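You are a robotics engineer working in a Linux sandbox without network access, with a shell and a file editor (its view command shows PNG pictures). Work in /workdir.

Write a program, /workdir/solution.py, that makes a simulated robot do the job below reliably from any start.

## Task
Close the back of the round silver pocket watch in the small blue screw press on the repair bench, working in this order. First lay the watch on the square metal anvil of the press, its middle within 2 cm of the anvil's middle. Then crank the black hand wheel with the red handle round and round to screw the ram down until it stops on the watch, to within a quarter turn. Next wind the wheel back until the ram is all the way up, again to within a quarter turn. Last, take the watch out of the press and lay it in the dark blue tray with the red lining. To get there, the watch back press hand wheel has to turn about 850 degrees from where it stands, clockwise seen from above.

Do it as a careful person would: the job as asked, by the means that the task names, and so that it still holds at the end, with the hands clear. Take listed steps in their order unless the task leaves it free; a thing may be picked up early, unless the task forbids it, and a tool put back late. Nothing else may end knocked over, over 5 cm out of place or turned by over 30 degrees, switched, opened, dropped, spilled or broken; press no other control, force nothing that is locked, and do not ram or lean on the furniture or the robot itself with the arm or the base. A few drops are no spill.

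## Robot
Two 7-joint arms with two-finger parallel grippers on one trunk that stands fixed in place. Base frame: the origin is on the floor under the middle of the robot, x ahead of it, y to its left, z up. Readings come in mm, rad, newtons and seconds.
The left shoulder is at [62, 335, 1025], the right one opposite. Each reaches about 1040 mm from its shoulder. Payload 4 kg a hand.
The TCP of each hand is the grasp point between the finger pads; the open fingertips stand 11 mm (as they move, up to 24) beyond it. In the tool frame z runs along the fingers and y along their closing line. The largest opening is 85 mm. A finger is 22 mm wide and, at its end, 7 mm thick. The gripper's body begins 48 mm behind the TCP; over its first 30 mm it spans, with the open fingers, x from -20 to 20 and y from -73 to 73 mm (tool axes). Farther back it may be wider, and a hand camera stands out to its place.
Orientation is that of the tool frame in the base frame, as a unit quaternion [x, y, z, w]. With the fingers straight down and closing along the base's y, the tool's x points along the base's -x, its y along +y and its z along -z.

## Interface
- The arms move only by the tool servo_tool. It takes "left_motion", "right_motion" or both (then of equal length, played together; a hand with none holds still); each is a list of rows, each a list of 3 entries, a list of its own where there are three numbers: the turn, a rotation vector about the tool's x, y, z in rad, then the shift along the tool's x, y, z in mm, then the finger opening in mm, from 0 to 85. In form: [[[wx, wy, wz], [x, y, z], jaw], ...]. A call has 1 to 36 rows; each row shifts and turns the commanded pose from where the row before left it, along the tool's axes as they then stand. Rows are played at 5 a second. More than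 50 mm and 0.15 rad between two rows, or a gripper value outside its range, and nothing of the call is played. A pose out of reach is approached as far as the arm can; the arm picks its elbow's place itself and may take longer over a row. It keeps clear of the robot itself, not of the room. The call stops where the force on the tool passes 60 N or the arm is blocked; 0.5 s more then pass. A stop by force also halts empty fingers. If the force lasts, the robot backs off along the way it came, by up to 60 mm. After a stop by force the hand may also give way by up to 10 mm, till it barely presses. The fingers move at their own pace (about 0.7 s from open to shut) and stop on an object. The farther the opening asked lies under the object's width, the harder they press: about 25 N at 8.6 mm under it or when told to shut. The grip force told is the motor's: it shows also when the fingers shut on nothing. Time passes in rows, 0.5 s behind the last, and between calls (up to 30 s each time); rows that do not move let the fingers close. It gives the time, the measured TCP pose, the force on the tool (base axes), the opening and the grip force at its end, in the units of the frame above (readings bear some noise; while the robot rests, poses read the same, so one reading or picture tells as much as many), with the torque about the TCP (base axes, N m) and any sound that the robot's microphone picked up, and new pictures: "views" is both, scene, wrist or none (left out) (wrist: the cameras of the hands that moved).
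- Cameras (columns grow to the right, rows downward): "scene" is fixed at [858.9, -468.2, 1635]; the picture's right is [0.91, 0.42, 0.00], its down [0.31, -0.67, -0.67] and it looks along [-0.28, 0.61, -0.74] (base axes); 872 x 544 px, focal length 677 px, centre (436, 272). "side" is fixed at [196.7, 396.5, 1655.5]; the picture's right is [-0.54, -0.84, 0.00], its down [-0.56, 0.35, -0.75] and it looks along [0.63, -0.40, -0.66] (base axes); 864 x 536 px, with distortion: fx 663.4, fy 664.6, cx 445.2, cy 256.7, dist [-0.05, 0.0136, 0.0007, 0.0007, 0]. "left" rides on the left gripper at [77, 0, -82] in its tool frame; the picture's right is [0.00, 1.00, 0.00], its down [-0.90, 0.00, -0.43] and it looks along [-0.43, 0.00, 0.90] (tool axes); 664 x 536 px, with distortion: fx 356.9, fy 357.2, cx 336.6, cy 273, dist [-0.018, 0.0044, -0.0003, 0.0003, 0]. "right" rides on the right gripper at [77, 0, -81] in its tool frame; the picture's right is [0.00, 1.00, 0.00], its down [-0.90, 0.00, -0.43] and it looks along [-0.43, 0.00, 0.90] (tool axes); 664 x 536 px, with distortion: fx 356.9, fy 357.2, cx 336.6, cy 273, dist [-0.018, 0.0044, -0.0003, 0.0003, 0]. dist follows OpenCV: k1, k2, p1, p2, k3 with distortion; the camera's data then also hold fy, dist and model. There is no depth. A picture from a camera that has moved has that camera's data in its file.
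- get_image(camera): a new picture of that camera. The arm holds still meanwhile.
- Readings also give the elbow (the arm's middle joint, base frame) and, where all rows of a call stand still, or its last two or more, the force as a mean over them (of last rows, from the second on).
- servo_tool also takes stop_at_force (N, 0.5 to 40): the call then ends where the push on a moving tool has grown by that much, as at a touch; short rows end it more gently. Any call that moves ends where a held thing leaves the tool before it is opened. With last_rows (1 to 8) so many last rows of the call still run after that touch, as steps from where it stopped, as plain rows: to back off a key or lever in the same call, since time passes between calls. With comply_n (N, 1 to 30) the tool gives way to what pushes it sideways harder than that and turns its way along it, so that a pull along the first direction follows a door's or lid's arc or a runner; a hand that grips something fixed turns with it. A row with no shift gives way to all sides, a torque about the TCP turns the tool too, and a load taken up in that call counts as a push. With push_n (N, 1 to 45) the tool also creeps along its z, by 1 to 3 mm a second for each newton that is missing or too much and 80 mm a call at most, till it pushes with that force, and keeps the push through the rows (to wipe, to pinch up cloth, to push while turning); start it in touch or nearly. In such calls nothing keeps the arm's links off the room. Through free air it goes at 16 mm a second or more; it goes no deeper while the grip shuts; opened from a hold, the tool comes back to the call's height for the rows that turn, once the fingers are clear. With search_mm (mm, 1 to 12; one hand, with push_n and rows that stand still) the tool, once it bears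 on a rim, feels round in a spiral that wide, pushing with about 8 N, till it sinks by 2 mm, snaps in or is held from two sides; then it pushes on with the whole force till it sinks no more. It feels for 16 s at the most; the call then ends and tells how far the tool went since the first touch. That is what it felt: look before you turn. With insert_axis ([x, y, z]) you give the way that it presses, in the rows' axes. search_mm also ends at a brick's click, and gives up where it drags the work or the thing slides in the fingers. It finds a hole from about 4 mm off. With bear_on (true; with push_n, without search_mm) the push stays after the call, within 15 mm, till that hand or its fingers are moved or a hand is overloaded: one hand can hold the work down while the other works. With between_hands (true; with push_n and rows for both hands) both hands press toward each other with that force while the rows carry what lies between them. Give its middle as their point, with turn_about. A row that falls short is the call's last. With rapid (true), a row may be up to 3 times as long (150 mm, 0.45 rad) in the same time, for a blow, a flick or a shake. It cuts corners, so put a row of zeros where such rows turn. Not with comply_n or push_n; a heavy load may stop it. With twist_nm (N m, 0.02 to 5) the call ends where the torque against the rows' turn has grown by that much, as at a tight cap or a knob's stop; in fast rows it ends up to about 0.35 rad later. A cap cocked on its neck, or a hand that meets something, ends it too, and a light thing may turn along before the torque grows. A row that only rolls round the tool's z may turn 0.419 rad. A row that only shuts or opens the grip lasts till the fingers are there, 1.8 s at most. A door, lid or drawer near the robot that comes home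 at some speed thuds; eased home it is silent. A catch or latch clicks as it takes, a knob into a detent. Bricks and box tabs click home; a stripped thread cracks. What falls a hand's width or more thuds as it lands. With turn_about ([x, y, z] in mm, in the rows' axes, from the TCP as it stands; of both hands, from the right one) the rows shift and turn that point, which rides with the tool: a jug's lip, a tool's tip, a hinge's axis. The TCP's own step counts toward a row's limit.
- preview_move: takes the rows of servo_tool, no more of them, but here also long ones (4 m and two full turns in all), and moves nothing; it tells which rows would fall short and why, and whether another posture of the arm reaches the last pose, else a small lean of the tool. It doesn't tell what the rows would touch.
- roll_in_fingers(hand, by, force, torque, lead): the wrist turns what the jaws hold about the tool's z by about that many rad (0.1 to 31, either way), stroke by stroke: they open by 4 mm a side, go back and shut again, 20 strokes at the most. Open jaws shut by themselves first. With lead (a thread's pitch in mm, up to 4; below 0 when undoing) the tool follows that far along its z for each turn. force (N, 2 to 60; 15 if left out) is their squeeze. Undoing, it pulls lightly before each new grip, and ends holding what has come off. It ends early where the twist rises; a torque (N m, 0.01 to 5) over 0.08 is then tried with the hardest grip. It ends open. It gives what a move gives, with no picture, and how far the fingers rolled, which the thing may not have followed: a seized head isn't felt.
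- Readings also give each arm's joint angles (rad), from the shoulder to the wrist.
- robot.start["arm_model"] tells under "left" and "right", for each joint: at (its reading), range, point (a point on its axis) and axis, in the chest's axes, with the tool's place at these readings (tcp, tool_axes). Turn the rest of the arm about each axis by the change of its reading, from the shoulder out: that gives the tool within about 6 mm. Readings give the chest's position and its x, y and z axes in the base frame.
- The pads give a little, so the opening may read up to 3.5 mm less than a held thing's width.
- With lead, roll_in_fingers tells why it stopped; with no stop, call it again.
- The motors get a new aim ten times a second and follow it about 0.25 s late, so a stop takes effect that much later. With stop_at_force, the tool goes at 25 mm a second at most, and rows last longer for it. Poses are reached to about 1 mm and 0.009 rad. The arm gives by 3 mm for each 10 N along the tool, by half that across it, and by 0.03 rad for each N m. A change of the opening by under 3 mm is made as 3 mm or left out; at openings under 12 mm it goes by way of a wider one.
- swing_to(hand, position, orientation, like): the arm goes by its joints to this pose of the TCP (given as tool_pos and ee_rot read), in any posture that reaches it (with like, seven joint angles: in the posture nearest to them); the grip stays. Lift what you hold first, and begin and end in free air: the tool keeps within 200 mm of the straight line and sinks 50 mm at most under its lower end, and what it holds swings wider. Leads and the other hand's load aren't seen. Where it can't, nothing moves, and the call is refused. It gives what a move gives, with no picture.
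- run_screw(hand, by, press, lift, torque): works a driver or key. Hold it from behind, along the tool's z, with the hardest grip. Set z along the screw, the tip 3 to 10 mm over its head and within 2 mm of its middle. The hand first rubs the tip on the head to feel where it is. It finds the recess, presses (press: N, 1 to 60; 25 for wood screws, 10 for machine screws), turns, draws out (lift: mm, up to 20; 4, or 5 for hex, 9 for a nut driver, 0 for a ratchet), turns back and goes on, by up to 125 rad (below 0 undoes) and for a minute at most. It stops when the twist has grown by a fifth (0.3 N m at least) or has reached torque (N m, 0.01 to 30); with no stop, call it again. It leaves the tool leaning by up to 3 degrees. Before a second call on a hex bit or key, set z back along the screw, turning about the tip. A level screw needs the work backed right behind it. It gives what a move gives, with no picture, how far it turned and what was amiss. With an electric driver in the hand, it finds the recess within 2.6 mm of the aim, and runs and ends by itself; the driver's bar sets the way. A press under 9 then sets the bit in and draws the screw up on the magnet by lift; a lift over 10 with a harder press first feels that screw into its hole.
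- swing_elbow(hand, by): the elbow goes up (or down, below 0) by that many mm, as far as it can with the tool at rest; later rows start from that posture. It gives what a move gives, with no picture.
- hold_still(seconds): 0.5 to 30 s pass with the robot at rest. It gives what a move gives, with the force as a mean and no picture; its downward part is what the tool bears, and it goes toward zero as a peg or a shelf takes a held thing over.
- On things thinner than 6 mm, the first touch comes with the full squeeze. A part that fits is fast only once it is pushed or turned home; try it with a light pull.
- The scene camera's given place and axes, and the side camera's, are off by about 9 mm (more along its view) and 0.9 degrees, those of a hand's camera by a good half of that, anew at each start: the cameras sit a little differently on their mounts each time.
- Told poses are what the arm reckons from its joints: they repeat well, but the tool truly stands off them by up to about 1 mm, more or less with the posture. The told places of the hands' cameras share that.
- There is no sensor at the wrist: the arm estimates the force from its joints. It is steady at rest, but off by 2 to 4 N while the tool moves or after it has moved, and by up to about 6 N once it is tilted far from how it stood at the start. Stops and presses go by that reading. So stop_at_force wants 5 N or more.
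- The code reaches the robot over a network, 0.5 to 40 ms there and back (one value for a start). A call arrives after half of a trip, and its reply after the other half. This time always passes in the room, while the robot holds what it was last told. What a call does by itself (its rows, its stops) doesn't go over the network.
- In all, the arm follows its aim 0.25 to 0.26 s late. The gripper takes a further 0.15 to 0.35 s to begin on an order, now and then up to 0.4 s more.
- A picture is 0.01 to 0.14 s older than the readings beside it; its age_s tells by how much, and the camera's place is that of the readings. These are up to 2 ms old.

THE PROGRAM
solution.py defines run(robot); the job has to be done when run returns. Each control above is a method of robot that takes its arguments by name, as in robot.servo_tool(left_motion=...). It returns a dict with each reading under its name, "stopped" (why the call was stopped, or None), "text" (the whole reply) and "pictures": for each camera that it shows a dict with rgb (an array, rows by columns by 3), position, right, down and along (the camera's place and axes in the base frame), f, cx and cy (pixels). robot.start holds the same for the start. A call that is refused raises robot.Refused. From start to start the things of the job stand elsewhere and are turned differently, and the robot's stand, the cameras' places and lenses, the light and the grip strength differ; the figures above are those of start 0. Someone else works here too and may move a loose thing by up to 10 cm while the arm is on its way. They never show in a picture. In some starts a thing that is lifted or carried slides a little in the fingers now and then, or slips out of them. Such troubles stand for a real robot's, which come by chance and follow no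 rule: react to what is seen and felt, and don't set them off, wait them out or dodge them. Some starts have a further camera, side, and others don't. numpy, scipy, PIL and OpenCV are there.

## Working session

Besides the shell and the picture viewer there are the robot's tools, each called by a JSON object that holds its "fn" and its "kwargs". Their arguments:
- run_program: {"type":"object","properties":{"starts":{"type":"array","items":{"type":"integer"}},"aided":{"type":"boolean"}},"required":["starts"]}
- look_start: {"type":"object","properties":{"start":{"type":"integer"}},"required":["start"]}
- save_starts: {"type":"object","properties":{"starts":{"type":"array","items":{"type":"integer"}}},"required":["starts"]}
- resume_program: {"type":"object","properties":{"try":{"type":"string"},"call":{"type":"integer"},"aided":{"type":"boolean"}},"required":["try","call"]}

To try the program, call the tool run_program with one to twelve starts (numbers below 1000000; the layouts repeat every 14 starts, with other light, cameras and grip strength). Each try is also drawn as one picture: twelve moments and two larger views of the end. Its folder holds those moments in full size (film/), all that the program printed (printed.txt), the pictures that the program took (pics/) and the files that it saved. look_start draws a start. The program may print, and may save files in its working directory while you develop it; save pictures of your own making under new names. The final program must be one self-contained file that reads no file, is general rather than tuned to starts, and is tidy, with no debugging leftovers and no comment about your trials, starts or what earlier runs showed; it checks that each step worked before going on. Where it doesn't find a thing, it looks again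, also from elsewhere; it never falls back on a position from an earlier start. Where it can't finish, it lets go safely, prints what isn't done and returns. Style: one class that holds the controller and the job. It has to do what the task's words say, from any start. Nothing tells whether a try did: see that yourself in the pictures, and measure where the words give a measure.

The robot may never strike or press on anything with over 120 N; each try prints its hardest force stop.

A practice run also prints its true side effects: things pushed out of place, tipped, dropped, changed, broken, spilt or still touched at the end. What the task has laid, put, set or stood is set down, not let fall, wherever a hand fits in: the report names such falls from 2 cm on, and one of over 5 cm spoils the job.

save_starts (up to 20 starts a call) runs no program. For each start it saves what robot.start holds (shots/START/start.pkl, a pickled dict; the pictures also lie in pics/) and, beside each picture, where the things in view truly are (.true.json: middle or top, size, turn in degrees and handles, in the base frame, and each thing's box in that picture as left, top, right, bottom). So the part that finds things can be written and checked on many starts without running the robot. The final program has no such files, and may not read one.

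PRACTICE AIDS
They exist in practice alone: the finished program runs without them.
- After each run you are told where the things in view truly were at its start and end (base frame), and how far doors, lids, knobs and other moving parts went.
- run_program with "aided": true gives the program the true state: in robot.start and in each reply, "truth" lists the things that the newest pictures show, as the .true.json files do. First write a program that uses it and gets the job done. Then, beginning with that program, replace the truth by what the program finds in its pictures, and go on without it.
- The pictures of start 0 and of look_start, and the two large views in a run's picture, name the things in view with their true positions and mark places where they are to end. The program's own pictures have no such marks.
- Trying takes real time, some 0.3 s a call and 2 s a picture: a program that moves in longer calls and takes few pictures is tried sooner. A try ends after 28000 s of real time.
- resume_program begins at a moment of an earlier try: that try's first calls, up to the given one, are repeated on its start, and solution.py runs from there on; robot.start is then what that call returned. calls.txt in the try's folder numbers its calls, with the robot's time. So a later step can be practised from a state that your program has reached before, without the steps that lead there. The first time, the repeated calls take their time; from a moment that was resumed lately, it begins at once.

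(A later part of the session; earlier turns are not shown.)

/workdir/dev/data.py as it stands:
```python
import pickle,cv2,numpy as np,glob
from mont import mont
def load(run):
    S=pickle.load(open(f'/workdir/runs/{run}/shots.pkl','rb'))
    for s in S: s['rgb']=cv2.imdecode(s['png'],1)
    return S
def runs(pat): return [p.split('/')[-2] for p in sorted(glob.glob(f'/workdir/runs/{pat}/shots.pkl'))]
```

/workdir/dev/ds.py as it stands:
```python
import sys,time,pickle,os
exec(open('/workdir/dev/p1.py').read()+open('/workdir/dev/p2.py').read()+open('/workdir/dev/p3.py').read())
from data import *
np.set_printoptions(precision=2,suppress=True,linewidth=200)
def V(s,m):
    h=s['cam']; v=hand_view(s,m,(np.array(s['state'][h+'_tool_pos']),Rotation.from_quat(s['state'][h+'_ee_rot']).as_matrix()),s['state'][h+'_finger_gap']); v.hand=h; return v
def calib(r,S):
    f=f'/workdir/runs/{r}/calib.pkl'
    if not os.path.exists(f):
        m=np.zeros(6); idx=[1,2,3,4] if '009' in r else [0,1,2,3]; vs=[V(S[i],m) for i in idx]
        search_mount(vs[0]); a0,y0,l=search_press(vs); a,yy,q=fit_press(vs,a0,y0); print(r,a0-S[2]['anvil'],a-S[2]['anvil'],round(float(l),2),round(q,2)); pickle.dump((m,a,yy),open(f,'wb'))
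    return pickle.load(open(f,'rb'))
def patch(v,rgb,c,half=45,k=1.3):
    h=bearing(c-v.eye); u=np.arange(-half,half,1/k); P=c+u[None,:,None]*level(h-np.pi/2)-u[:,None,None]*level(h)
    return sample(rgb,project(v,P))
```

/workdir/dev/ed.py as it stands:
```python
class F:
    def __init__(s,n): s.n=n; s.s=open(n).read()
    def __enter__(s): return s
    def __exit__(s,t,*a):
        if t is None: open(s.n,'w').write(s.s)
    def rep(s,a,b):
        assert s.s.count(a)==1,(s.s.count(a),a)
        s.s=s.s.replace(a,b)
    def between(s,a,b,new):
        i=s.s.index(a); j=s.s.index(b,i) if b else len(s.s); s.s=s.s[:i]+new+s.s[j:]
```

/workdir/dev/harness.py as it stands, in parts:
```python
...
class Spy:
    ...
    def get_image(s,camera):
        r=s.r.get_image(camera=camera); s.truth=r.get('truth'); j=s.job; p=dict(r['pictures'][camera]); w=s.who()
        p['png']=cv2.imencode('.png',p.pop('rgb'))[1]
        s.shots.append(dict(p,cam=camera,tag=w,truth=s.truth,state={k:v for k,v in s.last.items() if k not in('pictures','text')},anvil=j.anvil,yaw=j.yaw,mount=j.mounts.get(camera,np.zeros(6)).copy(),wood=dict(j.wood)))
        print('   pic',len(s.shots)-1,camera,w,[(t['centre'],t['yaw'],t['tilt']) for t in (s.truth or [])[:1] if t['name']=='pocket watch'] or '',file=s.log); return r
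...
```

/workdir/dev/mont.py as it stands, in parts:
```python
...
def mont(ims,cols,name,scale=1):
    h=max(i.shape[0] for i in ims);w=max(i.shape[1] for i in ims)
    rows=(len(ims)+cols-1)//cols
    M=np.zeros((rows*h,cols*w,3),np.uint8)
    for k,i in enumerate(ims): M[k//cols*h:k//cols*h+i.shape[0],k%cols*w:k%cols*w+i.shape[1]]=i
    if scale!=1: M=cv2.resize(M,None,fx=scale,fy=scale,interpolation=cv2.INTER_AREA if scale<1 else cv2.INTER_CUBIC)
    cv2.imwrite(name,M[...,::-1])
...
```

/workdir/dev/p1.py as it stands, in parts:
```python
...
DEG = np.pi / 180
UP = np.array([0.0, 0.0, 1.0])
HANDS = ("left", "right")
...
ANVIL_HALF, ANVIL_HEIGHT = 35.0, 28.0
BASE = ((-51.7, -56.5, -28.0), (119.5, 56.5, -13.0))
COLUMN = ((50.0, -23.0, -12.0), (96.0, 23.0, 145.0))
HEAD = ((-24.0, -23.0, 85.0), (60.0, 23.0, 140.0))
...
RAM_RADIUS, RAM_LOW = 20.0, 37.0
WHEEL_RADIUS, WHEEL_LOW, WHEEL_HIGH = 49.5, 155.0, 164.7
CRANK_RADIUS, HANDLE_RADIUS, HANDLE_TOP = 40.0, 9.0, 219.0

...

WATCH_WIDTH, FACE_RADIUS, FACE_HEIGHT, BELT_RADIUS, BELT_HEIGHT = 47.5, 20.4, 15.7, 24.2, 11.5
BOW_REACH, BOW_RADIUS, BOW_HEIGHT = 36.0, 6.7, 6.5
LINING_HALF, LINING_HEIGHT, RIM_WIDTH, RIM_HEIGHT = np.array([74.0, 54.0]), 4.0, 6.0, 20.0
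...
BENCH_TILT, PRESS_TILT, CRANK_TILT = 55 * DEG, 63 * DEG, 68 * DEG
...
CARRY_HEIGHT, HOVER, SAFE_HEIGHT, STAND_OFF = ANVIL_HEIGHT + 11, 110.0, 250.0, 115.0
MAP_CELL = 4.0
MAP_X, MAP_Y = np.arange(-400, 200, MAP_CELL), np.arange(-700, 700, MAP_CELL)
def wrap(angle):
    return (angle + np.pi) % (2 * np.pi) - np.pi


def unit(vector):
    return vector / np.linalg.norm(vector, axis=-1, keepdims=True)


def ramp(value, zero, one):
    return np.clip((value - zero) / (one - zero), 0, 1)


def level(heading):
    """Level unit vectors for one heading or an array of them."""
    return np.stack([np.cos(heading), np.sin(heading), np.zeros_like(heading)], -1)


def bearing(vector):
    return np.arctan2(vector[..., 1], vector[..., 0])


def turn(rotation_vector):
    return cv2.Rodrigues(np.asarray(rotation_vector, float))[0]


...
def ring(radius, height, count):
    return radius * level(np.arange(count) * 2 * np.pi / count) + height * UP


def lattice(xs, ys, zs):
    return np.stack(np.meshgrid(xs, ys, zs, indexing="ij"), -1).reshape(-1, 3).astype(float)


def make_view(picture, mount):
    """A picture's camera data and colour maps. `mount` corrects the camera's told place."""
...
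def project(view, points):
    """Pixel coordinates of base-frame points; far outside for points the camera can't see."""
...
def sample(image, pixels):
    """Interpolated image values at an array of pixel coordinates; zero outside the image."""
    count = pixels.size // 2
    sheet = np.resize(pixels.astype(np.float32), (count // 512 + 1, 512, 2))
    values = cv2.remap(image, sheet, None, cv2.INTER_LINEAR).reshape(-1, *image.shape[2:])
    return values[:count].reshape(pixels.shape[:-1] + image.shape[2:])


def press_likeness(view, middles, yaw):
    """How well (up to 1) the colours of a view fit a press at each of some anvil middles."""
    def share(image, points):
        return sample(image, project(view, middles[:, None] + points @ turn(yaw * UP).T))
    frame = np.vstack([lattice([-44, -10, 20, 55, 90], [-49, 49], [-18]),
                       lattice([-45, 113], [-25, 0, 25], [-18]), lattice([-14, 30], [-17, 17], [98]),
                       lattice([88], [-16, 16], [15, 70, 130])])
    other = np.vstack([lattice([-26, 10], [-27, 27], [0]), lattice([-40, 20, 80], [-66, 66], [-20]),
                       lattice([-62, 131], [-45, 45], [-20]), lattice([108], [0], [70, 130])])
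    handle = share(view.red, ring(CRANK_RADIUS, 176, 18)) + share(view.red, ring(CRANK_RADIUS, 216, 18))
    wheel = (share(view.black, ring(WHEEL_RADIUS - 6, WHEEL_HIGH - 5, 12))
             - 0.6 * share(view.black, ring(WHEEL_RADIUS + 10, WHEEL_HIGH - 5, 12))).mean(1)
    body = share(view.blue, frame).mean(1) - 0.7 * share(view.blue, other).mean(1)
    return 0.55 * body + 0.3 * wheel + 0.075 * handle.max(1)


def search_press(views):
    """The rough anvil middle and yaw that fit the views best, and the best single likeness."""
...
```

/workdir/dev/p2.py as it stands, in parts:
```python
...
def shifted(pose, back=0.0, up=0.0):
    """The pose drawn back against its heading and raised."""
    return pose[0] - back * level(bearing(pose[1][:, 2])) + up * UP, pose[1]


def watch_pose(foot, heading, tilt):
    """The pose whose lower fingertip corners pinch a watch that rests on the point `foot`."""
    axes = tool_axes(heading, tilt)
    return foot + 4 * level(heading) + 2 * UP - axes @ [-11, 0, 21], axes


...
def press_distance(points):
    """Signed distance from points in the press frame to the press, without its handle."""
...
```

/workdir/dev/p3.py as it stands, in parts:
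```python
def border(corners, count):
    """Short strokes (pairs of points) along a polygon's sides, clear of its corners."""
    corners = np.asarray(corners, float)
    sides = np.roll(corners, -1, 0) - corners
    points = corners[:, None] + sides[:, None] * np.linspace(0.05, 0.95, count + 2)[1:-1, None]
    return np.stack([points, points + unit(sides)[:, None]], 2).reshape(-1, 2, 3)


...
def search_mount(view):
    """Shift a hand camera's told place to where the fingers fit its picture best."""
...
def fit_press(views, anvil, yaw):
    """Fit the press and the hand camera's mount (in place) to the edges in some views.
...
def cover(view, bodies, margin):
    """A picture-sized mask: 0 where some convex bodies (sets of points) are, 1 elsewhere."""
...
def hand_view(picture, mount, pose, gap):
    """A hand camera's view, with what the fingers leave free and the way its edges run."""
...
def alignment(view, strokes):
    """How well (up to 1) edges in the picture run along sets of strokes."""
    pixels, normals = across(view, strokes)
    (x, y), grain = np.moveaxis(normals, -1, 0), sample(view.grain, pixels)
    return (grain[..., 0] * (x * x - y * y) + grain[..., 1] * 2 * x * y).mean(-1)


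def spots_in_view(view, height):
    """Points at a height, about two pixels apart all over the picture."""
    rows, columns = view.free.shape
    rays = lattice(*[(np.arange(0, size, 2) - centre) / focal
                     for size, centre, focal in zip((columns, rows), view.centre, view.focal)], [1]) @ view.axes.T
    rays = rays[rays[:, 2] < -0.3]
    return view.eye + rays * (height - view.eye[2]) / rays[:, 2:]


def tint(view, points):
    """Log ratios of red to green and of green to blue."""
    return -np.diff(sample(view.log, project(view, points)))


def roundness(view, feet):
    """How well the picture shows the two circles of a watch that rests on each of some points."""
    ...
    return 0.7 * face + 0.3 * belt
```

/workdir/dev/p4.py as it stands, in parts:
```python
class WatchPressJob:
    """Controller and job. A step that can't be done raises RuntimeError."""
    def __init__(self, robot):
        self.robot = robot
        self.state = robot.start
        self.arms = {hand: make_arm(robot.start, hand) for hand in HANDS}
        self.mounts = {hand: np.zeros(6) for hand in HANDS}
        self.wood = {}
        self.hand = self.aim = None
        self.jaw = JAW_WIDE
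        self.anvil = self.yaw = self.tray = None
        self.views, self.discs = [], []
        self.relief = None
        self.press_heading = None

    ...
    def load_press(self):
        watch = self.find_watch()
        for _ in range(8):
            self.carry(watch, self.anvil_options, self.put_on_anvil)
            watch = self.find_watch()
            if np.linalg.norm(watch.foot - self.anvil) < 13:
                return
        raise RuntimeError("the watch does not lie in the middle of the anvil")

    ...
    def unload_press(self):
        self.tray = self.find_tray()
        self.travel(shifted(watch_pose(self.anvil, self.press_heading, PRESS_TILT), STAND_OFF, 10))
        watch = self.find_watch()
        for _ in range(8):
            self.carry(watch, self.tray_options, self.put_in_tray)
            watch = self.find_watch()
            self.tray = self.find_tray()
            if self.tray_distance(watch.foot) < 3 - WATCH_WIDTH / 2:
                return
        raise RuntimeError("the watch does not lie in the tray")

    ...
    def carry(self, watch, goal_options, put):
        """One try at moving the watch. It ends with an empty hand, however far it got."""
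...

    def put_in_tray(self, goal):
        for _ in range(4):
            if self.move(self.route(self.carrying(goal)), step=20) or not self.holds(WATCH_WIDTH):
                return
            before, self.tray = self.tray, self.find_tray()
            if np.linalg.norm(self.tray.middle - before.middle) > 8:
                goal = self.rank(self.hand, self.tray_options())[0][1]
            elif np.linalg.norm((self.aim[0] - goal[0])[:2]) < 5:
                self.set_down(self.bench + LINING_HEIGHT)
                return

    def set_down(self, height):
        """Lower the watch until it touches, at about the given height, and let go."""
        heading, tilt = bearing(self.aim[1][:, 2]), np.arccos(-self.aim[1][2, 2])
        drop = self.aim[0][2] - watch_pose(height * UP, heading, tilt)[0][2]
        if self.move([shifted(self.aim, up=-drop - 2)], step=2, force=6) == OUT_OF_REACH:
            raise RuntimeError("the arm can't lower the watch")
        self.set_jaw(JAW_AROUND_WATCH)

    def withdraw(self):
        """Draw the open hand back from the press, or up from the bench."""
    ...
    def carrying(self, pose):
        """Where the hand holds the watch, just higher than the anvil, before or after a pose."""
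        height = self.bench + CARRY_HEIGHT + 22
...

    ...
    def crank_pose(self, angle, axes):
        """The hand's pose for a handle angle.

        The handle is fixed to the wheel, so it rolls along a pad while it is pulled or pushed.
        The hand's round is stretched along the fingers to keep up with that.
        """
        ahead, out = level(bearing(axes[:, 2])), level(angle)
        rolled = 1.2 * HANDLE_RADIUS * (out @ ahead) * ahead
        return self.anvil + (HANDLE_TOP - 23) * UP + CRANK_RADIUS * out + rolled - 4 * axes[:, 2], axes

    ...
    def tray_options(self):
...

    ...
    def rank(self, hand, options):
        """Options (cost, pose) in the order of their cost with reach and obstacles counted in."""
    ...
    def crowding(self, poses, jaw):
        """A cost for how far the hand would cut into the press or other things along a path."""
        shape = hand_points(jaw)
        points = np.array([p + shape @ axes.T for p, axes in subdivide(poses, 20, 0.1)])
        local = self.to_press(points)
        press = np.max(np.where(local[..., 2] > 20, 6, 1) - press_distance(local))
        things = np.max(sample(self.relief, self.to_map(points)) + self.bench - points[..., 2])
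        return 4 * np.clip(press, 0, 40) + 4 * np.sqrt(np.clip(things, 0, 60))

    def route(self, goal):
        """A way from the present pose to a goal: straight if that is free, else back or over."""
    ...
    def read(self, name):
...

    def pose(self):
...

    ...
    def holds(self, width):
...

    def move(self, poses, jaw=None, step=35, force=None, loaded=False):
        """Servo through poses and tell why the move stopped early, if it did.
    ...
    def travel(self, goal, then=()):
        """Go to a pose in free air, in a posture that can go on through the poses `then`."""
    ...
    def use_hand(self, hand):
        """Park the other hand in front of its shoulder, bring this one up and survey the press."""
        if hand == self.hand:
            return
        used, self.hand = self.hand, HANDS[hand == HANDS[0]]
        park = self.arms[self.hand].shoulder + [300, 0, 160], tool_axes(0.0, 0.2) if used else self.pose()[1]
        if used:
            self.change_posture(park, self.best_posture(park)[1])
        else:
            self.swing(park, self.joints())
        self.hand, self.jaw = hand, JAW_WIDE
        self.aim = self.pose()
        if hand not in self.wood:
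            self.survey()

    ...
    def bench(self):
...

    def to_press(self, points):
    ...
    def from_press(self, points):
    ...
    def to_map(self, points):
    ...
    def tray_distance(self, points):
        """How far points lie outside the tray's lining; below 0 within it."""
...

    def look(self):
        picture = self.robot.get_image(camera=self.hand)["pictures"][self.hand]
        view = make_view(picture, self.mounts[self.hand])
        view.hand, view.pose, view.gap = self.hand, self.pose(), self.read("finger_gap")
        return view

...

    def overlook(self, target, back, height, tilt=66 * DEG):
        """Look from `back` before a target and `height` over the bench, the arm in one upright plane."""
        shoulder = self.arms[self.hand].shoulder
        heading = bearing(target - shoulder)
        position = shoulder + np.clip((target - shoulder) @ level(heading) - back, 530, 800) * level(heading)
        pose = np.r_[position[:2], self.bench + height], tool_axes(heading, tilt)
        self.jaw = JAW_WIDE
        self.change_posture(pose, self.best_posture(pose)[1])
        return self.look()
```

View /workdir/dev/a.png

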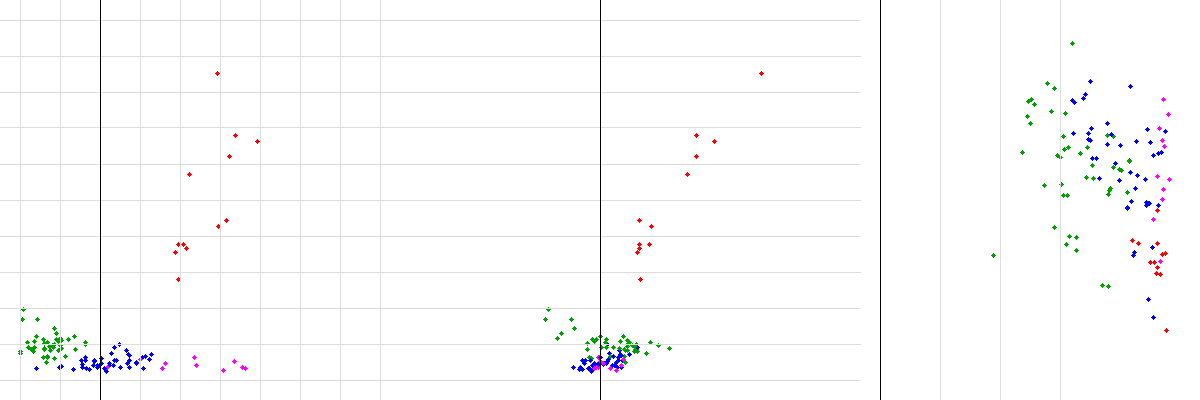

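```bash
cd /workdir/dev && cp p5.py p5_truth.py && python - <<'E'
from ed import F
with F('p1.py') as f:
    f.rep("47.5, 20.4, 15.7, 24.2, 11.5","47.5, 20.2, 16.3, 24.2, 11.5")
    f.rep("BOW_REACH, BOW_RADIUS, BOW_HEIGHT = 36.0, 6.7, 6.5","BOW_REACH, BOW_RADII, BOW_HEIGHT = 36.5, (5.7, 8.0), 7.5")
with F('p3.py') as f:
    f.s+='''

def roundest(view, foot, axes, reach):
    """The point near `foot`, in the plane of two axes, where a watch fits best, and its roundness."""
    for span in (np.arange(-reach, reach + 1.0), np.linspace(-1, 1, 9)):
        feet = foot + lattice(span, span, [0])[:, :2] @ axes
        scores = roundness(view, feet)
        foot = feet[scores.argmax()]
    return foot, scores.max()


def bow_direction(view, foot):
    """The heading from a watch's middle to the ring on its crown; None where that doesn't show."""
    headings = np.arange(0, 360, 1.5) * DEG
    strokes = np.vstack([border(ring(radius, BOW_HEIGHT, 16), 1) for radius in BOW_RADII])
    scores = alignment(view, (foot + BOW_REACH * level(headings))[:, None, None] + strokes)
    return headings[scores.argmax()] if scores.max() > 0.25 else None


def rectangle_cover(evidence, half, yaw):
    """For each cell of a map, the sum over a turned rectangle round it, as a share of its area."""
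    span = np.arange(-24, 25) * MAP_CELL
    local = (lattice(span, span, [0]) @ turn(yaw * UP))[:, :2]
    kernel = ramp((np.abs(local) - half).max(1), 2, -8).reshape(len(span), -1)
    return cv2.filter2D(evidence, -1, kernel / kernel.sum(), borderType=cv2.BORDER_CONSTANT)
'''
with F('p4.py') as f:
    f.rep('''        self.wood = {}
''','''        self.palettes = {}
''')
    f.rep('''        self.views, self.discs = [], []
        self.relief = None
''','''        self.views = []
        self.relief = np.zeros((len(MAP_X), len(MAP_Y)), np.float32)
''')
    f.rep("if hand not in self.wood:","if hand not in self.palettes:")
    f.between("    def look(self)","    def overlook",'''    def map_cells(self, height):
        """The cells of the bench map, at a height over the bench."""
        return self.from_press(lattice(MAP_X, MAP_Y, [height - ANVIL_HEIGHT])).reshape(*self.relief.shape, 3)

    def look(self):
        picture = self.robot.get_image(camera=self.hand)["pictures"][self.hand]
        view = hand_view(picture, self.mounts[self.hand], self.pose(), self.read("finger_gap"))
        view.hand = self.hand
        return view

''')
    f.rep('''        things = np.max(sample(self.relief, self.to_map(points)) + self.bench - points[..., 2])
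        return 4 * np.clip(press, 0, 40) + 4 * np.sqrt(np.clip(things, 0, 60))
''','''        height = points[..., 2] - self.bench
        rim = np.minimum(RIM_HEIGHT + 1 - height, RIM_WIDTH + 1 - abs(self.tray_distance(points) - RIM_WIDTH / 2))
        things = sample(self.relief, self.to_map(points)) - height
        return 4 * np.clip(press, 0, 40) + 2 * rim.max(initial=0) + 0.1 * things.max(initial=0)
''')
    f.rep('''        watch = self.find_watch()
        for _ in range(8):
            self.carry(watch, self.anvil_options''','''        self.find_tray(self.views)
        watch = self.find_watch(self.views)
        for _ in range(8):
            self.carry(watch, self.anvil_options''')
    f.rep('''        self.tray = self.find_tray()
        self.travel(shifted''','''        self.travel(shifted''')
    f.rep('''            watch = self.find_watch()
            self.tray = self.find_tray()
''','''            watch = self.find_watch()
            self.find_tray()
''')
    f.between("    def put_in_tray","    def set_down",'''    def put_in_tray(self, goal):
        """Look at the tray from before it and from over it, and follow it if it has been moved."""
        back = 60
        for _ in range(7):
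            if self.move(self.route(shifted(self.carrying(goal), back)), step=20) or not self.holds(WATCH_WIDTH):
                return
            tray = self.see_tray([self.look()], 0.12)
            if tray is None:
                return
            if tray is not self.tray:
                self.tray, back = tray, 60
                goal = self.rank(self.hand, self.tray_options())[0][1]
            elif back:
                back = 0
            else:
                self.set_down(self.bench + LINING_HEIGHT)
                return

''')
E
cat > p5.py <<'E'

    def look_round(self, views):
        """Yield sets of views to search in: those given or a new one, then more and more from elsewhere."""
        yield views or [self.look()]
        fresh = []
        for x, y in ((-40, 0), (-90, -170), (-90, 150), (-90, -330), (-220, -80), (-90, -480), (30, -120)):
            fresh.append(self.overlook(self.from_press(np.array([x, y, 0])), 170, SAFE_HEIGHT + 10, BENCH_TILT))
            yield fresh[-3:]

    def find_press(self):
        pictures = self.robot.start["pictures"].values()
        self.anvil, self.yaw, _ = search_press([make_view(picture, np.zeros(6)) for picture in pictures])
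        self.use_hand(min(HANDS, key=lambda hand: np.linalg.norm(self.anvil - self.arms[hand].shoulder)))

    def survey(self):
        """Find the press with this hand's camera, and learn how that camera sits and sees colours."""
        shoulder = self.arms[self.hand].shoulder
        views = []
        for aside in (0, -20, 20, -55, 55):
            heading = bearing(self.anvil - shoulder) + aside * DEG
            views.append(self.overlook(shoulder + level(heading), 0, shoulder[2] + 140 - self.bench))
            search_mount(views[-1])
            anvil, yaw, likeness = search_press(views)
            if likeness > 0.6:
                break
        else:
            raise RuntimeError("the press is nowhere to be seen")
        self.anvil, self.yaw, _ = fit_press(views[-1:], anvil, yaw)
        left = level(bearing(self.anvil - shoulder) + np.pi / 2)
        for spread in (170, 100):
            self.views = [views[-1], self.overlook(self.anvil + spread * left, 270, SAFE_HEIGHT + 20),
                          self.overlook(self.anvil - spread * left, 270, SAFE_HEIGHT + 20),
                          self.overlook(self.anvil, 160, 205, 72 * DEG)]
            anvil, yaw, matched = fit_press(self.views, *search_press(self.views)[:2])
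            if matched > 0.6:
                break
        else:
            raise RuntimeError("the press can't be located exactly")
        self.anvil, self.yaw = anvil, yaw
        view = views[-1]
        strips = view.pose[0] + lattice([11], [-48, 48], range(-20, 5, 3)) @ view.pose[1].T
        boards = self.from_press(lattice(range(-120, 60, 6), range(-120, 120, 6), [-ANVIL_HEIGHT]))
        self.palettes[self.hand] = [np.median(tint(view, points), 0)
                                    for points in (strips, boards[press_distance(self.to_press(boards)) > 12])]

    def warmth(self, view, points):
        """The two tints at some points, on a scale from neutral grey (0) to the bench's wood (1)."""
        grey, wood = self.palettes[view.hand]
        return (tint(view, points) - grey) / (wood - grey)

    def see_watch(self, views):
        """The silver watch where it shows best in some views: its foot point and bow; or None."""
        found = []
        for view, on_anvil in product(views, (False, True)):
            feet = spots_in_view(view, self.bench + on_anvil * ANVIL_HEIGHT)
            feet[:, 2] += LINING_HEIGHT * (self.tray_distance(feet) < -15)
            local = self.to_press(feet)
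            on_bench = (press_distance(local) > 0) & (local[:, 0] < MAP_X[-1]) & (abs(local[:, 1]) < MAP_Y[-1])
            feet = feet[np.abs(local).max(1) < ANVIL_HALF if on_anvil else on_bench]
            for offset in ring(13, FACE_HEIGHT, 5):
                pixels = project(view, feet + offset)
                pale = (np.abs(self.warmth(view, feet + offset)).max(1) < 1.5) | on_anvil
                feet = feet[pale & (sample(view.free, pixels) * sample(view.rgb, pixels).max(1) > 50)]
            warmth = self.warmth(view, feet[:, None] + ring(13, FACE_HEIGHT, 6)).mean(1)
            feet = feet[(np.abs(warmth - [0.3, -0.1]) < 0.75).all(1)]
            scores = roundness(view, feet)
            while scores.max(initial=0) > 0.28:
                foot, score = roundest(view, feet[scores.argmax()], np.eye(3)[:2], 2)
                scores[np.linalg.norm(feet - foot, axis=1) < 30] = 0
                light = sample(view.log, project(view, foot + ring(14.5, FACE_HEIGHT, 72)))[:, 1]
                numerals = np.median(np.abs(light - (np.roll(light, 3) + np.roll(light, -3)) / 2)) / 0.03
                copper = np.percentile(self.warmth(view, foot + ring(22.8, 13, 36))[:, 0], 60) / 1.45
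                if score > (0.33 if on_anvil else 0.45) and min(numerals, copper) < 1:
                    found.append((score - 0.15 * min(numerals, 2), foot, view))
        if not found:
            return None
        _, foot, view = max(found, key=lambda sighting: sighting[0])
        return SimpleNamespace(foot=foot, bow=bow_direction(view, foot))

    def find_watch(self, views=()):
        for views in self.look_round(views):
            watch = self.see_watch(views)
            if watch:
                return watch
        raise RuntimeError("the silver watch is nowhere to be seen")

    def see_tray(self, views, least):
        """The tray, if at least that share of its lining shows; the known one if that still fits."""
        cells = self.map_cells((LINING_HEIGHT + RIM_HEIGHT) / 2)
        red, seen = (np.max([sample(view.free * (view.red if only_red else 1), project(view, cells))
                             for view in views], 0) for only_red in (True, False))
        yaws = np.arange(0, 180, 4) * DEG
        scores = np.array([rectangle_cover(2 * red - seen, LINING_HALF, yaw) for yaw in yaws])
        if scores.max() < least:
            return None
        if self.tray:
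            known = rectangle_cover(2 * red - seen, LINING_HALF, self.tray.yaw - self.yaw)
            if sample(known, self.to_map(self.tray.middle)) > 0.88 * scores.max():
                return self.tray
        k, i, j = np.unravel_index(scores.argmax(), scores.shape)
        return SimpleNamespace(middle=cells[i, j] - (RIM_HEIGHT - LINING_HEIGHT) / 2 * UP, yaw=self.yaw + yaws[k])

    def find_tray(self, views=()):
        for views in self.look_round(views):
            tray = self.see_tray(views, 0.55)
            if tray:
                self.tray = tray
                return
        raise RuntimeError("the tray is nowhere to be seen")

    def map_bench(self, watch):
        """Bound the height of other things: they end where any view shows bare wood behind them."""
        x, y = LINING_HALF + RIM_WIDTH
        known = [self.from_press(lattice(*zip(*box))) for box in (BASE, COLUMN, HEAD)]
        known += [self.anvil + ring(WHEEL_RADIUS + 4, WHEEL_HIGH - 5, 16), watch.foot + ring(46, BOW_HEIGHT, 12),
                  self.tray.middle + lattice([-x, x], [-y, y], [0, RIM_HEIGHT]) @ turn(self.tray.yaw * UP).T]
        others = [cover(view, known, 5) for view in self.views]
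        standing = None
        self.relief[:] = 0
        for height in range(0, 200, 10):
            cells = self.map_cells(height)
            seen = bare = False
            for view, other in zip(self.views, others):
                free, unknown = (sample(mask, project(view, cells)) > 0.9 for mask in (view.free, other))
                wood = (np.abs(self.warmth(view, cells) - 1.2) < 0.85).all(-1)
                seen, bare = seen | free, bare | free & (wood | ~unknown)
            if standing is None:
                standing = (bare.sum(1) > 0.4 * seen.sum(1))[:, None]
            standing = standing & seen & ~bare
            self.relief[standing] = height

    def slide_in_fingers(self):
        """How far the held watch sits ahead of and above where the fingers took it."""
        view = self.look()
        heading = bearing(view.pose[1][:, 2])
        foot = view.pose[0] - watch_pose(np.zeros(3), heading, PRESS_TILT)[0]
        axes = np.array([level(heading), UP])
        found, score = roundest(view, foot, axes, 12)
        return axes @ (found - foot) * (score > 0.3)

    def handle_angle(self):
        """The heading from the wheel's axis to its handle. The hand draws back if it can't see that."""
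        angles = np.arange(0, 360, 1.0) * DEG
        tops = (self.anvil + CRANK_RADIUS * level(angles) + HANDLE_TOP * UP)[:, None]
        body = np.vstack([ring(HANDLE_RADIUS - 2, 0, 12), lattice([0], [0], range(-50, 0, 10))])
        for _ in range(2):
            view = self.look()
            red = sample(view.red, project(view, tops + body)).mean(1)
            if red.max() > 0.6:
                return angles[np.argmax(red + 0.5 * alignment(view, tops[:, None] + border(ring(HANDLE_RADIUS, 0, 16), 1)))]
            self.withdraw()
        raise RuntimeError("the wheel's handle is nowhere to be seen")
E
cat > t8.py <<'E'
from ds import *
import ds; exec(open('p4.py').read()+open('p5.py').read(),vars(ds)); 
ims=[]
def job(r,S):
    m,a,y=calib(r,S); h=S[2]['cam']; J=ds.WatchPressJob.__new__(ds.WatchPressJob); J.anvil,J.yaw,J.hand,J.tray=a,y,h,None; J.relief=np.zeros((len(MAP_X),len(MAP_Y)),np.float32)
    J.views=[V(S[i],m) for i in ([1,2,3,4] if '009' in r else [0,1,2,3])]; view=J.views[0]
    strips = view.pose[0] + lattice([11], [-48, 48], range(-20, 5, 3)) @ view.pose[1].T; boards = J.from_press(lattice(range(-120, 60, 6), range(-120, 120, 6), [-ANVIL_HEIGHT]))
    J.palettes={h:[np.median(tint(view, p), 0) for p in (strips, boards[press_distance(J.to_press(boards)) > 12])]}; return J,m
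if __name__=='__main__':
 for r in runs('009*')+runs('008*')[1:]:
    S=load(r); J,m=job(r,S); tr=lambda n: [t for s in S for t in s['truth'] if n in t['name']][0]; t0=time.time()
    a1,y1,l=search_press(J.views[:1]); a2,y2,q=fit_press([V(S[1 if '009' in r else 0],m.copy())],a1,y1)
    T=tr('tray'); Y=J.see_tray(J.views,.55); o=(Y.middle-T['top'])[:2].round() if Y else None
    J.tray=Y or SimpleNamespace(middle=np.array(T['top']),yaw=T['yaw']*DEG); w=J.see_watch(J.views); J.map_bench(w)
    E=[];H=[];sl=None;K=[]
    for i,s in enumerate(S):
        if s['cam']=='scene' or i==0: continue
        v=V(s,m); J.look=lambda: v
        if 'crank' in s['tag']: H.append(wrap(J.handle_angle()-bearing(np.array([t for t in s['truth'] if 'wheel' in t['name']][0]['handles'][0])-J.anvil))/DEG)
        elif 'slide' in s['tag']: sl=J.slide_in_fingers()
        elif 'find_tray' in s['tag']: y=J.see_tray([v],.12); K.append('-' if y is None else '=' if y is J.tray else str((y.middle-T['top'])[:2].round()))
        else:
            w=J.see_watch([v]); t=s['truth'][0]
            E.append('-' if w is None else '%.0f/%s'%(np.linalg.norm((w.foot-t.get('centre',0))[:2]),'-' if w.bow is None else round(wrap(w.bow-(t['yaw']+90)*DEG)/DEG)))
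    print(r[4:],round(float(l),2),round(np.linalg.norm(a2-J.anvil)),'tray',o,*K,'W',*E,'slide',sl,'H',np.abs(H).max().round(),round(time.time()-t0))
    top=np.max([sample(v.rgb*v.free[...,None],project(v,J.map_cells(0))) for v in J.views[:3]],0).astype(np.uint8)
    ims.append(np.hstack([top,cv2.applyColorMap(np.clip(J.relief*2.5,0,255).astype(np.uint8),cv2.COLORMAP_JET)[...,::-1]])[::-1,::-1])
 mont(ims[:10],2,'a.png')
E
OMP_NUM_THREADS=1 python t8.py
```

```text
start11 0.73 1 tray [ 2. -0.] [476. 107.] = = W 109/-172 1/2 1/-2 527/-89 526/-88 1/0 0/0 2/-25 2/-25 1/-25 1/-2 0/0 slide [-1.5  0. ] H 14.0 8
start13 0.75 1 tray [727. 726.] - [-1. -1.] [-1. -1.] W 1/-2 685/36 1/- 802/-160 802/-159 2/0 2/0 2/2 2/2 2/2 1/5 1/-1 slide [-0.25 -0.75] H 15.0 8Traceback (most recent call last):
  File "/workdir/dev/t8.py", line 19, in <module>
    if 'crank' in s['tag']: H.append(wrap(J.handle_angle()-bearing(np.array([t for t in s['truth'] if 'wheel' in t['name']][0]['handles'][0])-J.anvil))/DEG)
                                          ~~~~~~~~~~~~~~^^
  File "<string>", line 597, in handle_angle
  File "<string>", line 152, in withdraw
AttributeError: 'WatchPressJob' object has no attribute 'jaw'. Did you mean: 'yaw'?
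```

View /workdir/dev/a.png

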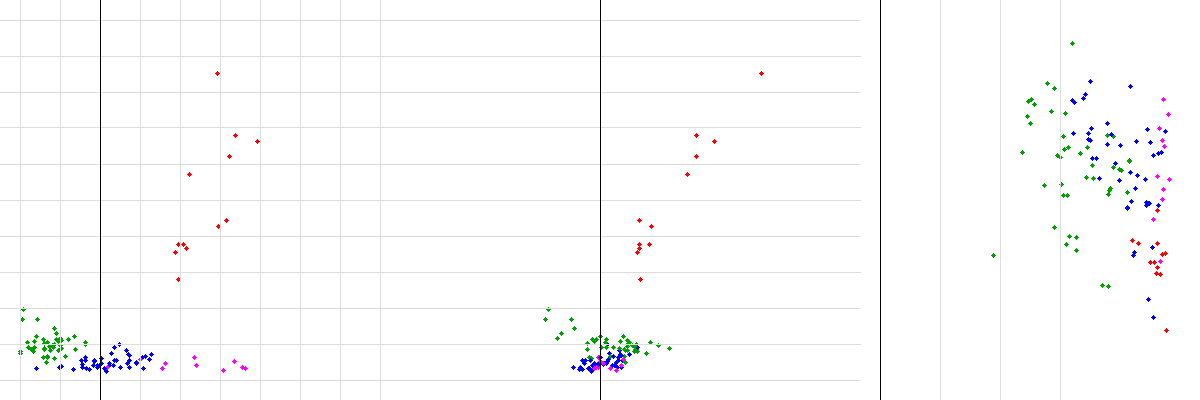

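```bash
cd /workdir/dev && cat > t9.py <<'E'
from t8 import *
ims=[]; A=[]; Zs=np.arange(210,226); Rs=np.arange(7.5,10.1,.5); U=[]
for r in runs('009*')+runs('008*')[2:4]:
    S=load(r); J,m=job(r,S); C=[s for s in S if 'crank' in s['tag'] and s['cam']!='scene']; u=[]
    for i,s in enumerate(C):
        v=V(s,m); a=bearing(np.array([t for t in s['truth'] if 'wheel' in t['name']][0]['handles'][0])-S[2]['anvil']); c=J.anvil+40*level(a)
        A.append([[alignment(v,c+border(ring(q,z,16),1)) for q in Rs] for z in Zs]); u.append(tint(v,c+np.array([[0,0,217],[0,0,195.]])).ravel())
        if i in(0,2,9) and len(ims)<12: ims.append(s['rgb'][130:430,210:460])
    print(r,np.min(u,0),np.max(u,0))
A=np.mean(A,0); i,j=np.unravel_index(A.argmax(),A.shape); print(Zs[i],Rs[j],A[:,j]); mont(ims,6,'a.png',.8)
E
OMP_NUM_THREADS=1 python t9.py
```

```text
009_start11 [1.45 0.07 1.26 0.02] [1.57 0.12 1.75 0.18]
009_start13 [ 1.35  0.03  1.12 -0.02] [1.43 0.07 1.63 0.18]
009_start15 [ 1.19  0.04  1.35 -0.  ] [1.48 0.09 1.66 0.19]
009_start2 [ 1.08  0.04  1.26 -0.02] [1.54 0.12 1.63 0.11]
009_start3 [ 1.1   0.01  1.21 -0.05] [1.36 0.04 1.57 0.11]
009_start5 [1.24 0.05 1.09 0.03] [1.47 0.11 1.66 0.21]
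009_start9 [ 1.29  0.04  1.17 -0.03] [1.49 0.11 1.63 0.15]
008_start4 [1.33 0.08 1.38 0.03] [1.59 0.13 1.75 0.2 ]
008_start58 [1.42 0.09 1.34 0.01] [1.63 0.13 1.79 0.16]
214 9.0 [ 0.04  0.09  0.19  0.31  0.35  0.29  0.19  0.13  0.09  0.05  0.02  0.01  0.   -0.   -0.01 -0.01]
```

View /workdir/dev/a.png

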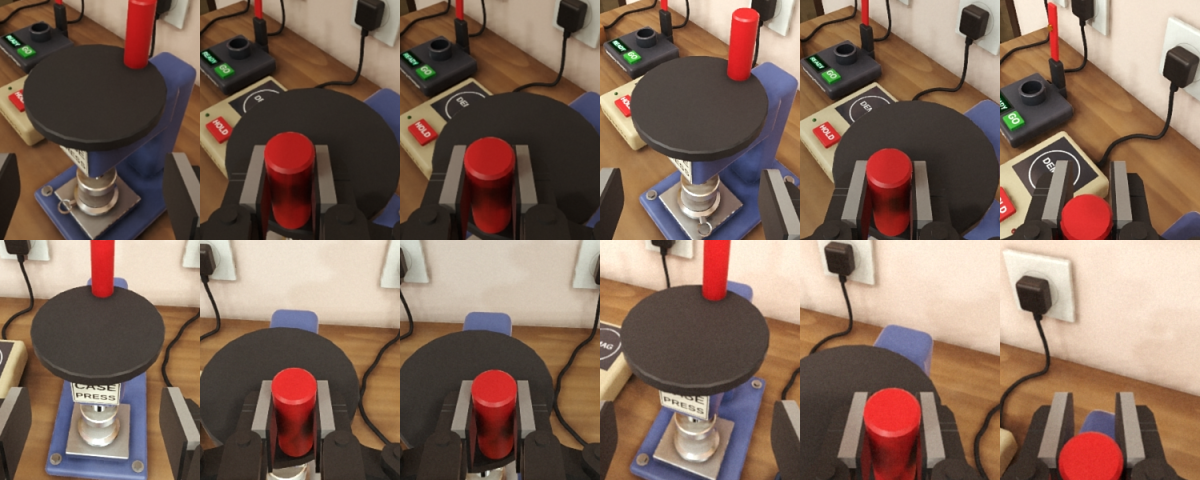

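```bash
cd /workdir/dev && python - <<'E'
from ed import F
with F('p1.py') as f:
    f.rep("40.0, 9.0, 219.0","40.0, 9.0, 214.0"); f.rep("ring(CRANK_RADIUS, 216, 18)","ring(CRANK_RADIUS, 213, 18)")
with F('p4.py') as f: f.rep("HANDLE_TOP - 23","HANDLE_TOP - 18")
with F('p3.py') as f: f.rep("rays[rays[:, 2] < -0.3]","rays[unit(rays)[:, 2] < -0.5]")
with F('p5.py') as f:
    f.between("    def see_watch","    def find_watch",'''    def pale_discs(self, view, on_anvil):
        """Yield (foot, roundness) for pale discs of the watch's size on the anvil, or else off it."""
        feet = spots_in_view(view, self.bench + on_anvil * ANVIL_HEIGHT)
        feet[:, 2] += LINING_HEIGHT * (self.tray_distance(feet) < -15)
        local = self.to_press(feet)
        feet = feet[np.abs(local).max(1) < ANVIL_HALF if on_anvil else press_distance(local) > 0]
        ram = self.anvil + np.vstack([ring(RAM_RADIUS, z, 12) for z in (RAM_LOW + 5, HEAD[1][2])])
        lit = view.rgb.max(2) * view.free * cover(view, [ram], 1)
        feet = feet[sample(lit, project(view, feet + FACE_HEIGHT * UP)) > 50]
        for face, tolerance in ((ring(0, FACE_HEIGHT, 1), 1.1 + on_anvil), (ring(13, FACE_HEIGHT, 6), 0.75)):
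            warmth = self.warmth(view, feet[:, None] + face).mean(1)
            feet = feet[(np.abs(warmth - [0.3, -0.1]) < tolerance).all(1)]
        scores = roundness(view, feet)
        while scores.max(initial=0) > 0.28:
            foot, score = roundest(view, feet[scores.argmax()], np.eye(3)[:2], 2)
            scores[np.linalg.norm(feet - foot, axis=1) < 30] = 0
            yield foot, score

    def see_watch(self, views):
        """The silver watch where it shows best in some views: its foot point and bow; or None."""
        found = []
        for view, on_anvil in product(views, (False, True)):
            for foot, score in self.pale_discs(view, on_anvil):
                light = sample(view.log, project(view, foot + ring(14.5, FACE_HEIGHT, 72)))[:, 1]
                numerals = np.median(np.abs(light - (np.roll(light, 3) + np.roll(light, -3)) / 2)) / 0.03
                copper = np.percentile(self.warmth(view, foot + ring(22.8, 13, 36))[:, 0], 60) / 1.45
                if score > (0.33 if on_anvil else 0.5) and min(numerals, copper) < 1:
                    found.append((score - 0.15 * min(numerals, 2), foot, view))
        if not found:
            return None
        _, foot, view = max(found, key=lambda sighting: sighting[0])
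        return SimpleNamespace(foot=foot, bow=bow_direction(view, foot))

''')
    f.between("        red, seen = (np.max(","        yaws = np.arange(0, 180",'''        handle = self.anvil + np.vstack([ring(WHEEL_RADIUS, z, 12) for z in (WHEEL_LOW, HANDLE_TOP)])
        red = seen = 0
        for view in views:
            pixels = project(view, cells)
            free = sample(view.free * cover(view, [handle], 3), pixels) * (unit(view.eye - cells)[..., 2] > 0.45)
            red, seen = red + free * sample(view.red, pixels), seen + free
        evidence = (2 * red - seen) / np.maximum(seen, 1)
''')
    f.s=f.s.replace("rectangle_cover(2 * red - seen,","rectangle_cover(evidence,")
E
cat > t10.py <<'E'
from t8 import *
TP={False:[],True:[]}
for r in (runs('009*')+runs('008*')[1:])[int(sys.argv[1])::2]:
    S=load(r); J,m=job(r,S); J.tray=J.see_tray(J.views,.3)
    for i,s in enumerate(S):
        if s['cam']=='scene' or i in(0,5) or 'slide' in s['tag'] or ('crank' in s['tag'] and i%7) or 'put_in' in s['tag']: continue
        v=V(s,m)
        for on in (False,True):
            for foot,score in J.pale_discs(v,on):
                light = sample(v.log, project(v, foot + ring(14.5, FACE_HEIGHT, 72)))[:, 1]
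                nu = np.median(np.abs(light - (np.roll(light, 3) + np.roll(light, -3)) / 2)) / 0.03
                co = np.percentile(J.warmth(v, foot + ring(22.8, 13, 36))[:, 0], 60) / 1.45
                bw=alignment(v,(foot+BOW_REACH*level(np.arange(0,360,1.5)*DEG))[:,None,None]+np.vstack([border(ring(q,BOW_HEIGHT,16),1) for q in BOW_RADII])).max()
                d=[np.linalg.norm(foot+6.5*UP-t['centre']) for t in s['truth'] if t['name']=='pocket watch']; f=np.array([score,nu,co,bw])
                if d and d[0]<5 and s['truth'][0]['name']=='pocket watch': TP[on].append(f)
                elif score>.36: print(r[4:],i,'A' if on else 'B','other' if d and min(d)<5 else '',J.to_press(foot)[:2].round(),f)
for k in TP: print(k,len(TP[k]),np.percentile(TP[k],[0,10,50,100],axis=0).T.tolist() and np.percentile(TP[k],[0,10,50,100],axis=0).T.round(2).tolist())
E
export OMP_NUM_THREADS=1; python t10.py 0 > f0.txt 2>&1 & python t10.py 1 > f1.txt 2>&1; wait; cat f0.txt f1.txt
```

```text
start11 1 B  [-231.  143.] [0.83 1.22 0.77 0.37]
start11 1 B  [-239. -185.] [0.4  0.3  0.11 0.14]
start11 1 B  [ 186. -194.] [0.6  3.   0.52 0.33]
start11 1 B  [ 381. -142.] [0.37 0.17 0.18 0.16]
start11 1 B  [-238. -155.] [0.36 0.23 0.03 0.16]
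start11 2 B other [-230.  143.] [0.87 2.56 1.14 0.23]
start11 2 B  [ 93. 210.] [0.49 1.47 0.11 0.4 ]
start11 2 B  [115. 191.] [0.47 1.41 0.15 0.45]
start11 2 B  [-240. -153.] [0.38 0.57 0.08 0.24]
start11 2 B  [-259.  392.] [0.37 1.15 0.65 0.4 ]
start11 3 B  [65. 74.] [0.46 0.32 0.38 0.29]
start11 4 B other [-230.  142.] [0.93 4.02 1.2  0.35]
start11 4 B  [ 236. -136.] [0.39 1.14 0.83 0.44]
start11 6 B  [-23. 479.] [0.63 0.32 0.18 0.25]
start11 6 B  [122. 192.] [0.47 2.74 0.14 0.36]
start11 6 B  [228. 161.] [0.38 0.55 0.76 0.46]
start11 6 B  [-160.  309.] [0.37 5.36 0.12 0.24]
start11 14 B  [-41. 479.] [0.52 1.   0.43 0.26]
start11 14 B  [416. 300.] [0.54 0.6  0.12 0.23]
start11 14 B  [ 41. 500.] [0.42 0.24 0.5  0.28]
start11 14 B  [ 83. 207.] [0.44 1.19 0.02 0.38]
start11 14 B  [ 21. 200.] [0.4  3.78 0.15 0.33]
start11 14 B  [149. 365.] [0.36 0.95 0.31 0.36]
start11 21 B  [152. 286.] [0.38 0.27 0.08 0.3 ]
start11 21 B  [ 78. 203.] [0.37 2.24 0.06 0.46]
start11 21 B  [ 29. 200.] [0.41 3.84 0.79 0.19]
start11 28 B  [ 78. 202.] [0.38 1.48 0.04 0.47]
start11 28 B  [ 29. 199.] [0.43 4.09 0.85 0.19]
start11 33 B  [3. 3.] [0.42 1.52 0.24 0.37]
start11 33 A  [-9. -8.] [0.43 2.24 0.26 0.39]
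start11 38 B  [ 47. 135.] [0.4  0.24 0.47 0.28]
start11 38 B  [ 233. -131.] [0.39 1.1  0.48 0.36]
Traceback (most recent call last):
  File "/workdir/dev/t10.py", line 9, in <module>
    for foot,score in J.pale_discs(v,on):
                      ~~~~~~~~~~~~^^^^^^
  File "<string>", line 500, in pale_discs
  File "<string>", line 425, in tray_distance
AttributeError: 'NoneType' object has no attribute 'middle'
Traceback (most recent call last):
  File "/workdir/dev/t10.py", line 9, in <module>
    for foot,score in J.pale_discs(v,on):
                      ~~~~~~~~~~~~^^^^^^
  File "<string>", line 500, in pale_discs
  File "<string>", line 425, in tray_distance
AttributeError: 'NoneType' object has no attribute 'middle'
```

```bash
cd /workdir/dev && python - <<'E'
from ed import F
with F('p5.py') as f:
    f.rep("local = self.to_press(feet)\n","local = self.to_press(feet) + 8 * UP\n")
    f.rep("press_distance(local) > 0]","press_distance(local) > 5]")
    f.between("    def see_watch","    def find_watch",'''    def see_watch(self, views):
        """The silver watch where it shows best in some views: its foot point and bow; or None.

        A disc with numerals is another watch's dial. One seen from afar must show in two views.
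        """
        found = []
        for view, on_anvil in product(views, (False, True)):
            for foot, score in self.pale_discs(view, on_anvil):
                light = sample(view.log, project(view, foot + ring(14.5, FACE_HEIGHT, 72)))[:, 1]
                numerals = np.median(np.abs(light - (np.roll(light, 3) + np.roll(light, -3)) / 2)) / 0.03
                if score > 0.33 if on_anvil else score > 0.55 and numerals < 1:
                    found.append((score - 0.4 * numerals * (not on_anvil), foot, view))
        for _, foot, view in sorted(found, key=lambda sighting: -sighting[0]):
            if np.linalg.norm(view.eye - foot) < 320 or any(
                    np.linalg.norm(foot - again) < 7 and np.linalg.norm(view.eye - other.eye) > 50
                    for _, again, other in found):
                return SimpleNamespace(foot=foot, bow=bow_direction(view, foot))
        return None

''')
    f.rep('''        yield views or [self.look()]
        fresh = []
''','''        views = [*views] or [self.look()]
        yield views
''')
    f.rep("fresh.append(","views.append("); f.rep("yield fresh[-3:]","yield views[-4:]")
with F('t8.py') as f:
    f.rep("w=J.see_watch(J.views); J.map_bench(w)","w=J.see_watch(J.views); c=np.array(S[6]['truth'][0]['centre']); w0=w and np.linalg.norm((w.foot-c)[:2]).round(); J.map_bench(SimpleNamespace(foot=c))")
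    f.rep("'W',*E","'W',w0,*E"); f.rep("i==0: continue","i<5: continue")
E
OMP_NUM_THREADS=1 python t8.py
```

```text
start11 0.74 1 tray [ 2. -0.] - = = W 1.0 - 1/0 0/0 2/-25 2/-25 1/-25 1/-2 0/0 slide [-1.5  0. ] H 2.0 7
start13 0.75 1 tray None - = = W 1.0 - 2/0 2/0 2/2 2/2 2/2 1/5 1/0 slide [-0.25 -0.75] H 4.0 7
start15 0.73 1 tray None - - = W 1.0 - 0/-1 0/-1 1/-52 1/-52 1/-51 1/-47 0/1 slide [-1.25 -6.  ] H 2.0 6
start2 0.75 1 tray [-0.  2.] - - = W 1.0 - 2/-1 2/1 1/-3 1/1 1/1 1/-38 1/-1 slide [-1.75  2.  ] H 3.0 7
start3 0.78 5 tray [-1. -2.] - - = W 1.0 - 1/0 1/0 2/-1 1/-1 1/131 1/0 1/-1 slide [-1.75  0.  ] H 2.0 6
start5 0.72 1 tray None - - = W 2.0 - 1/0 1/1 2/-6 4/-6 2/-4 3/1 2/-1 slide [-1.  -2.5] H 4.0 7
start9 0.75 1 tray [-0. -4.] - - = W 1.0 - 1/0 1/0 1/-77 1/-77 0/-175 0/0 1/1 slide [-0.75 -3.75] H 2.0 6
start12 0.86 0 tray None - = = W 1.0 0/1 0/0 0/-3 1/-33 1/-3 1/-3 0/0 slide [-2.75  1.  ] H 2.0 6
start4 0.72 2 tray None - = = W 0.0 1/1 1/1 1/-158 1/5 0/137 1/5 0/0 slide [-0.25  1.75] H 2.0 6
start58 0.74 1 tray [-0.  0.] - = = W 1.0 1/-1 1/1 0/-34 1/-34 0/-34 0/-29 1/-1 slide [ -1. -10.] H 3.0 6
start8 0.74 0 tray [ 1. -1.] - = = W 0.0 1/1 1/0 2/3 4/4 2/3 1/4 1/0 slide [-1.5  2. ] H 3.0 7
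```

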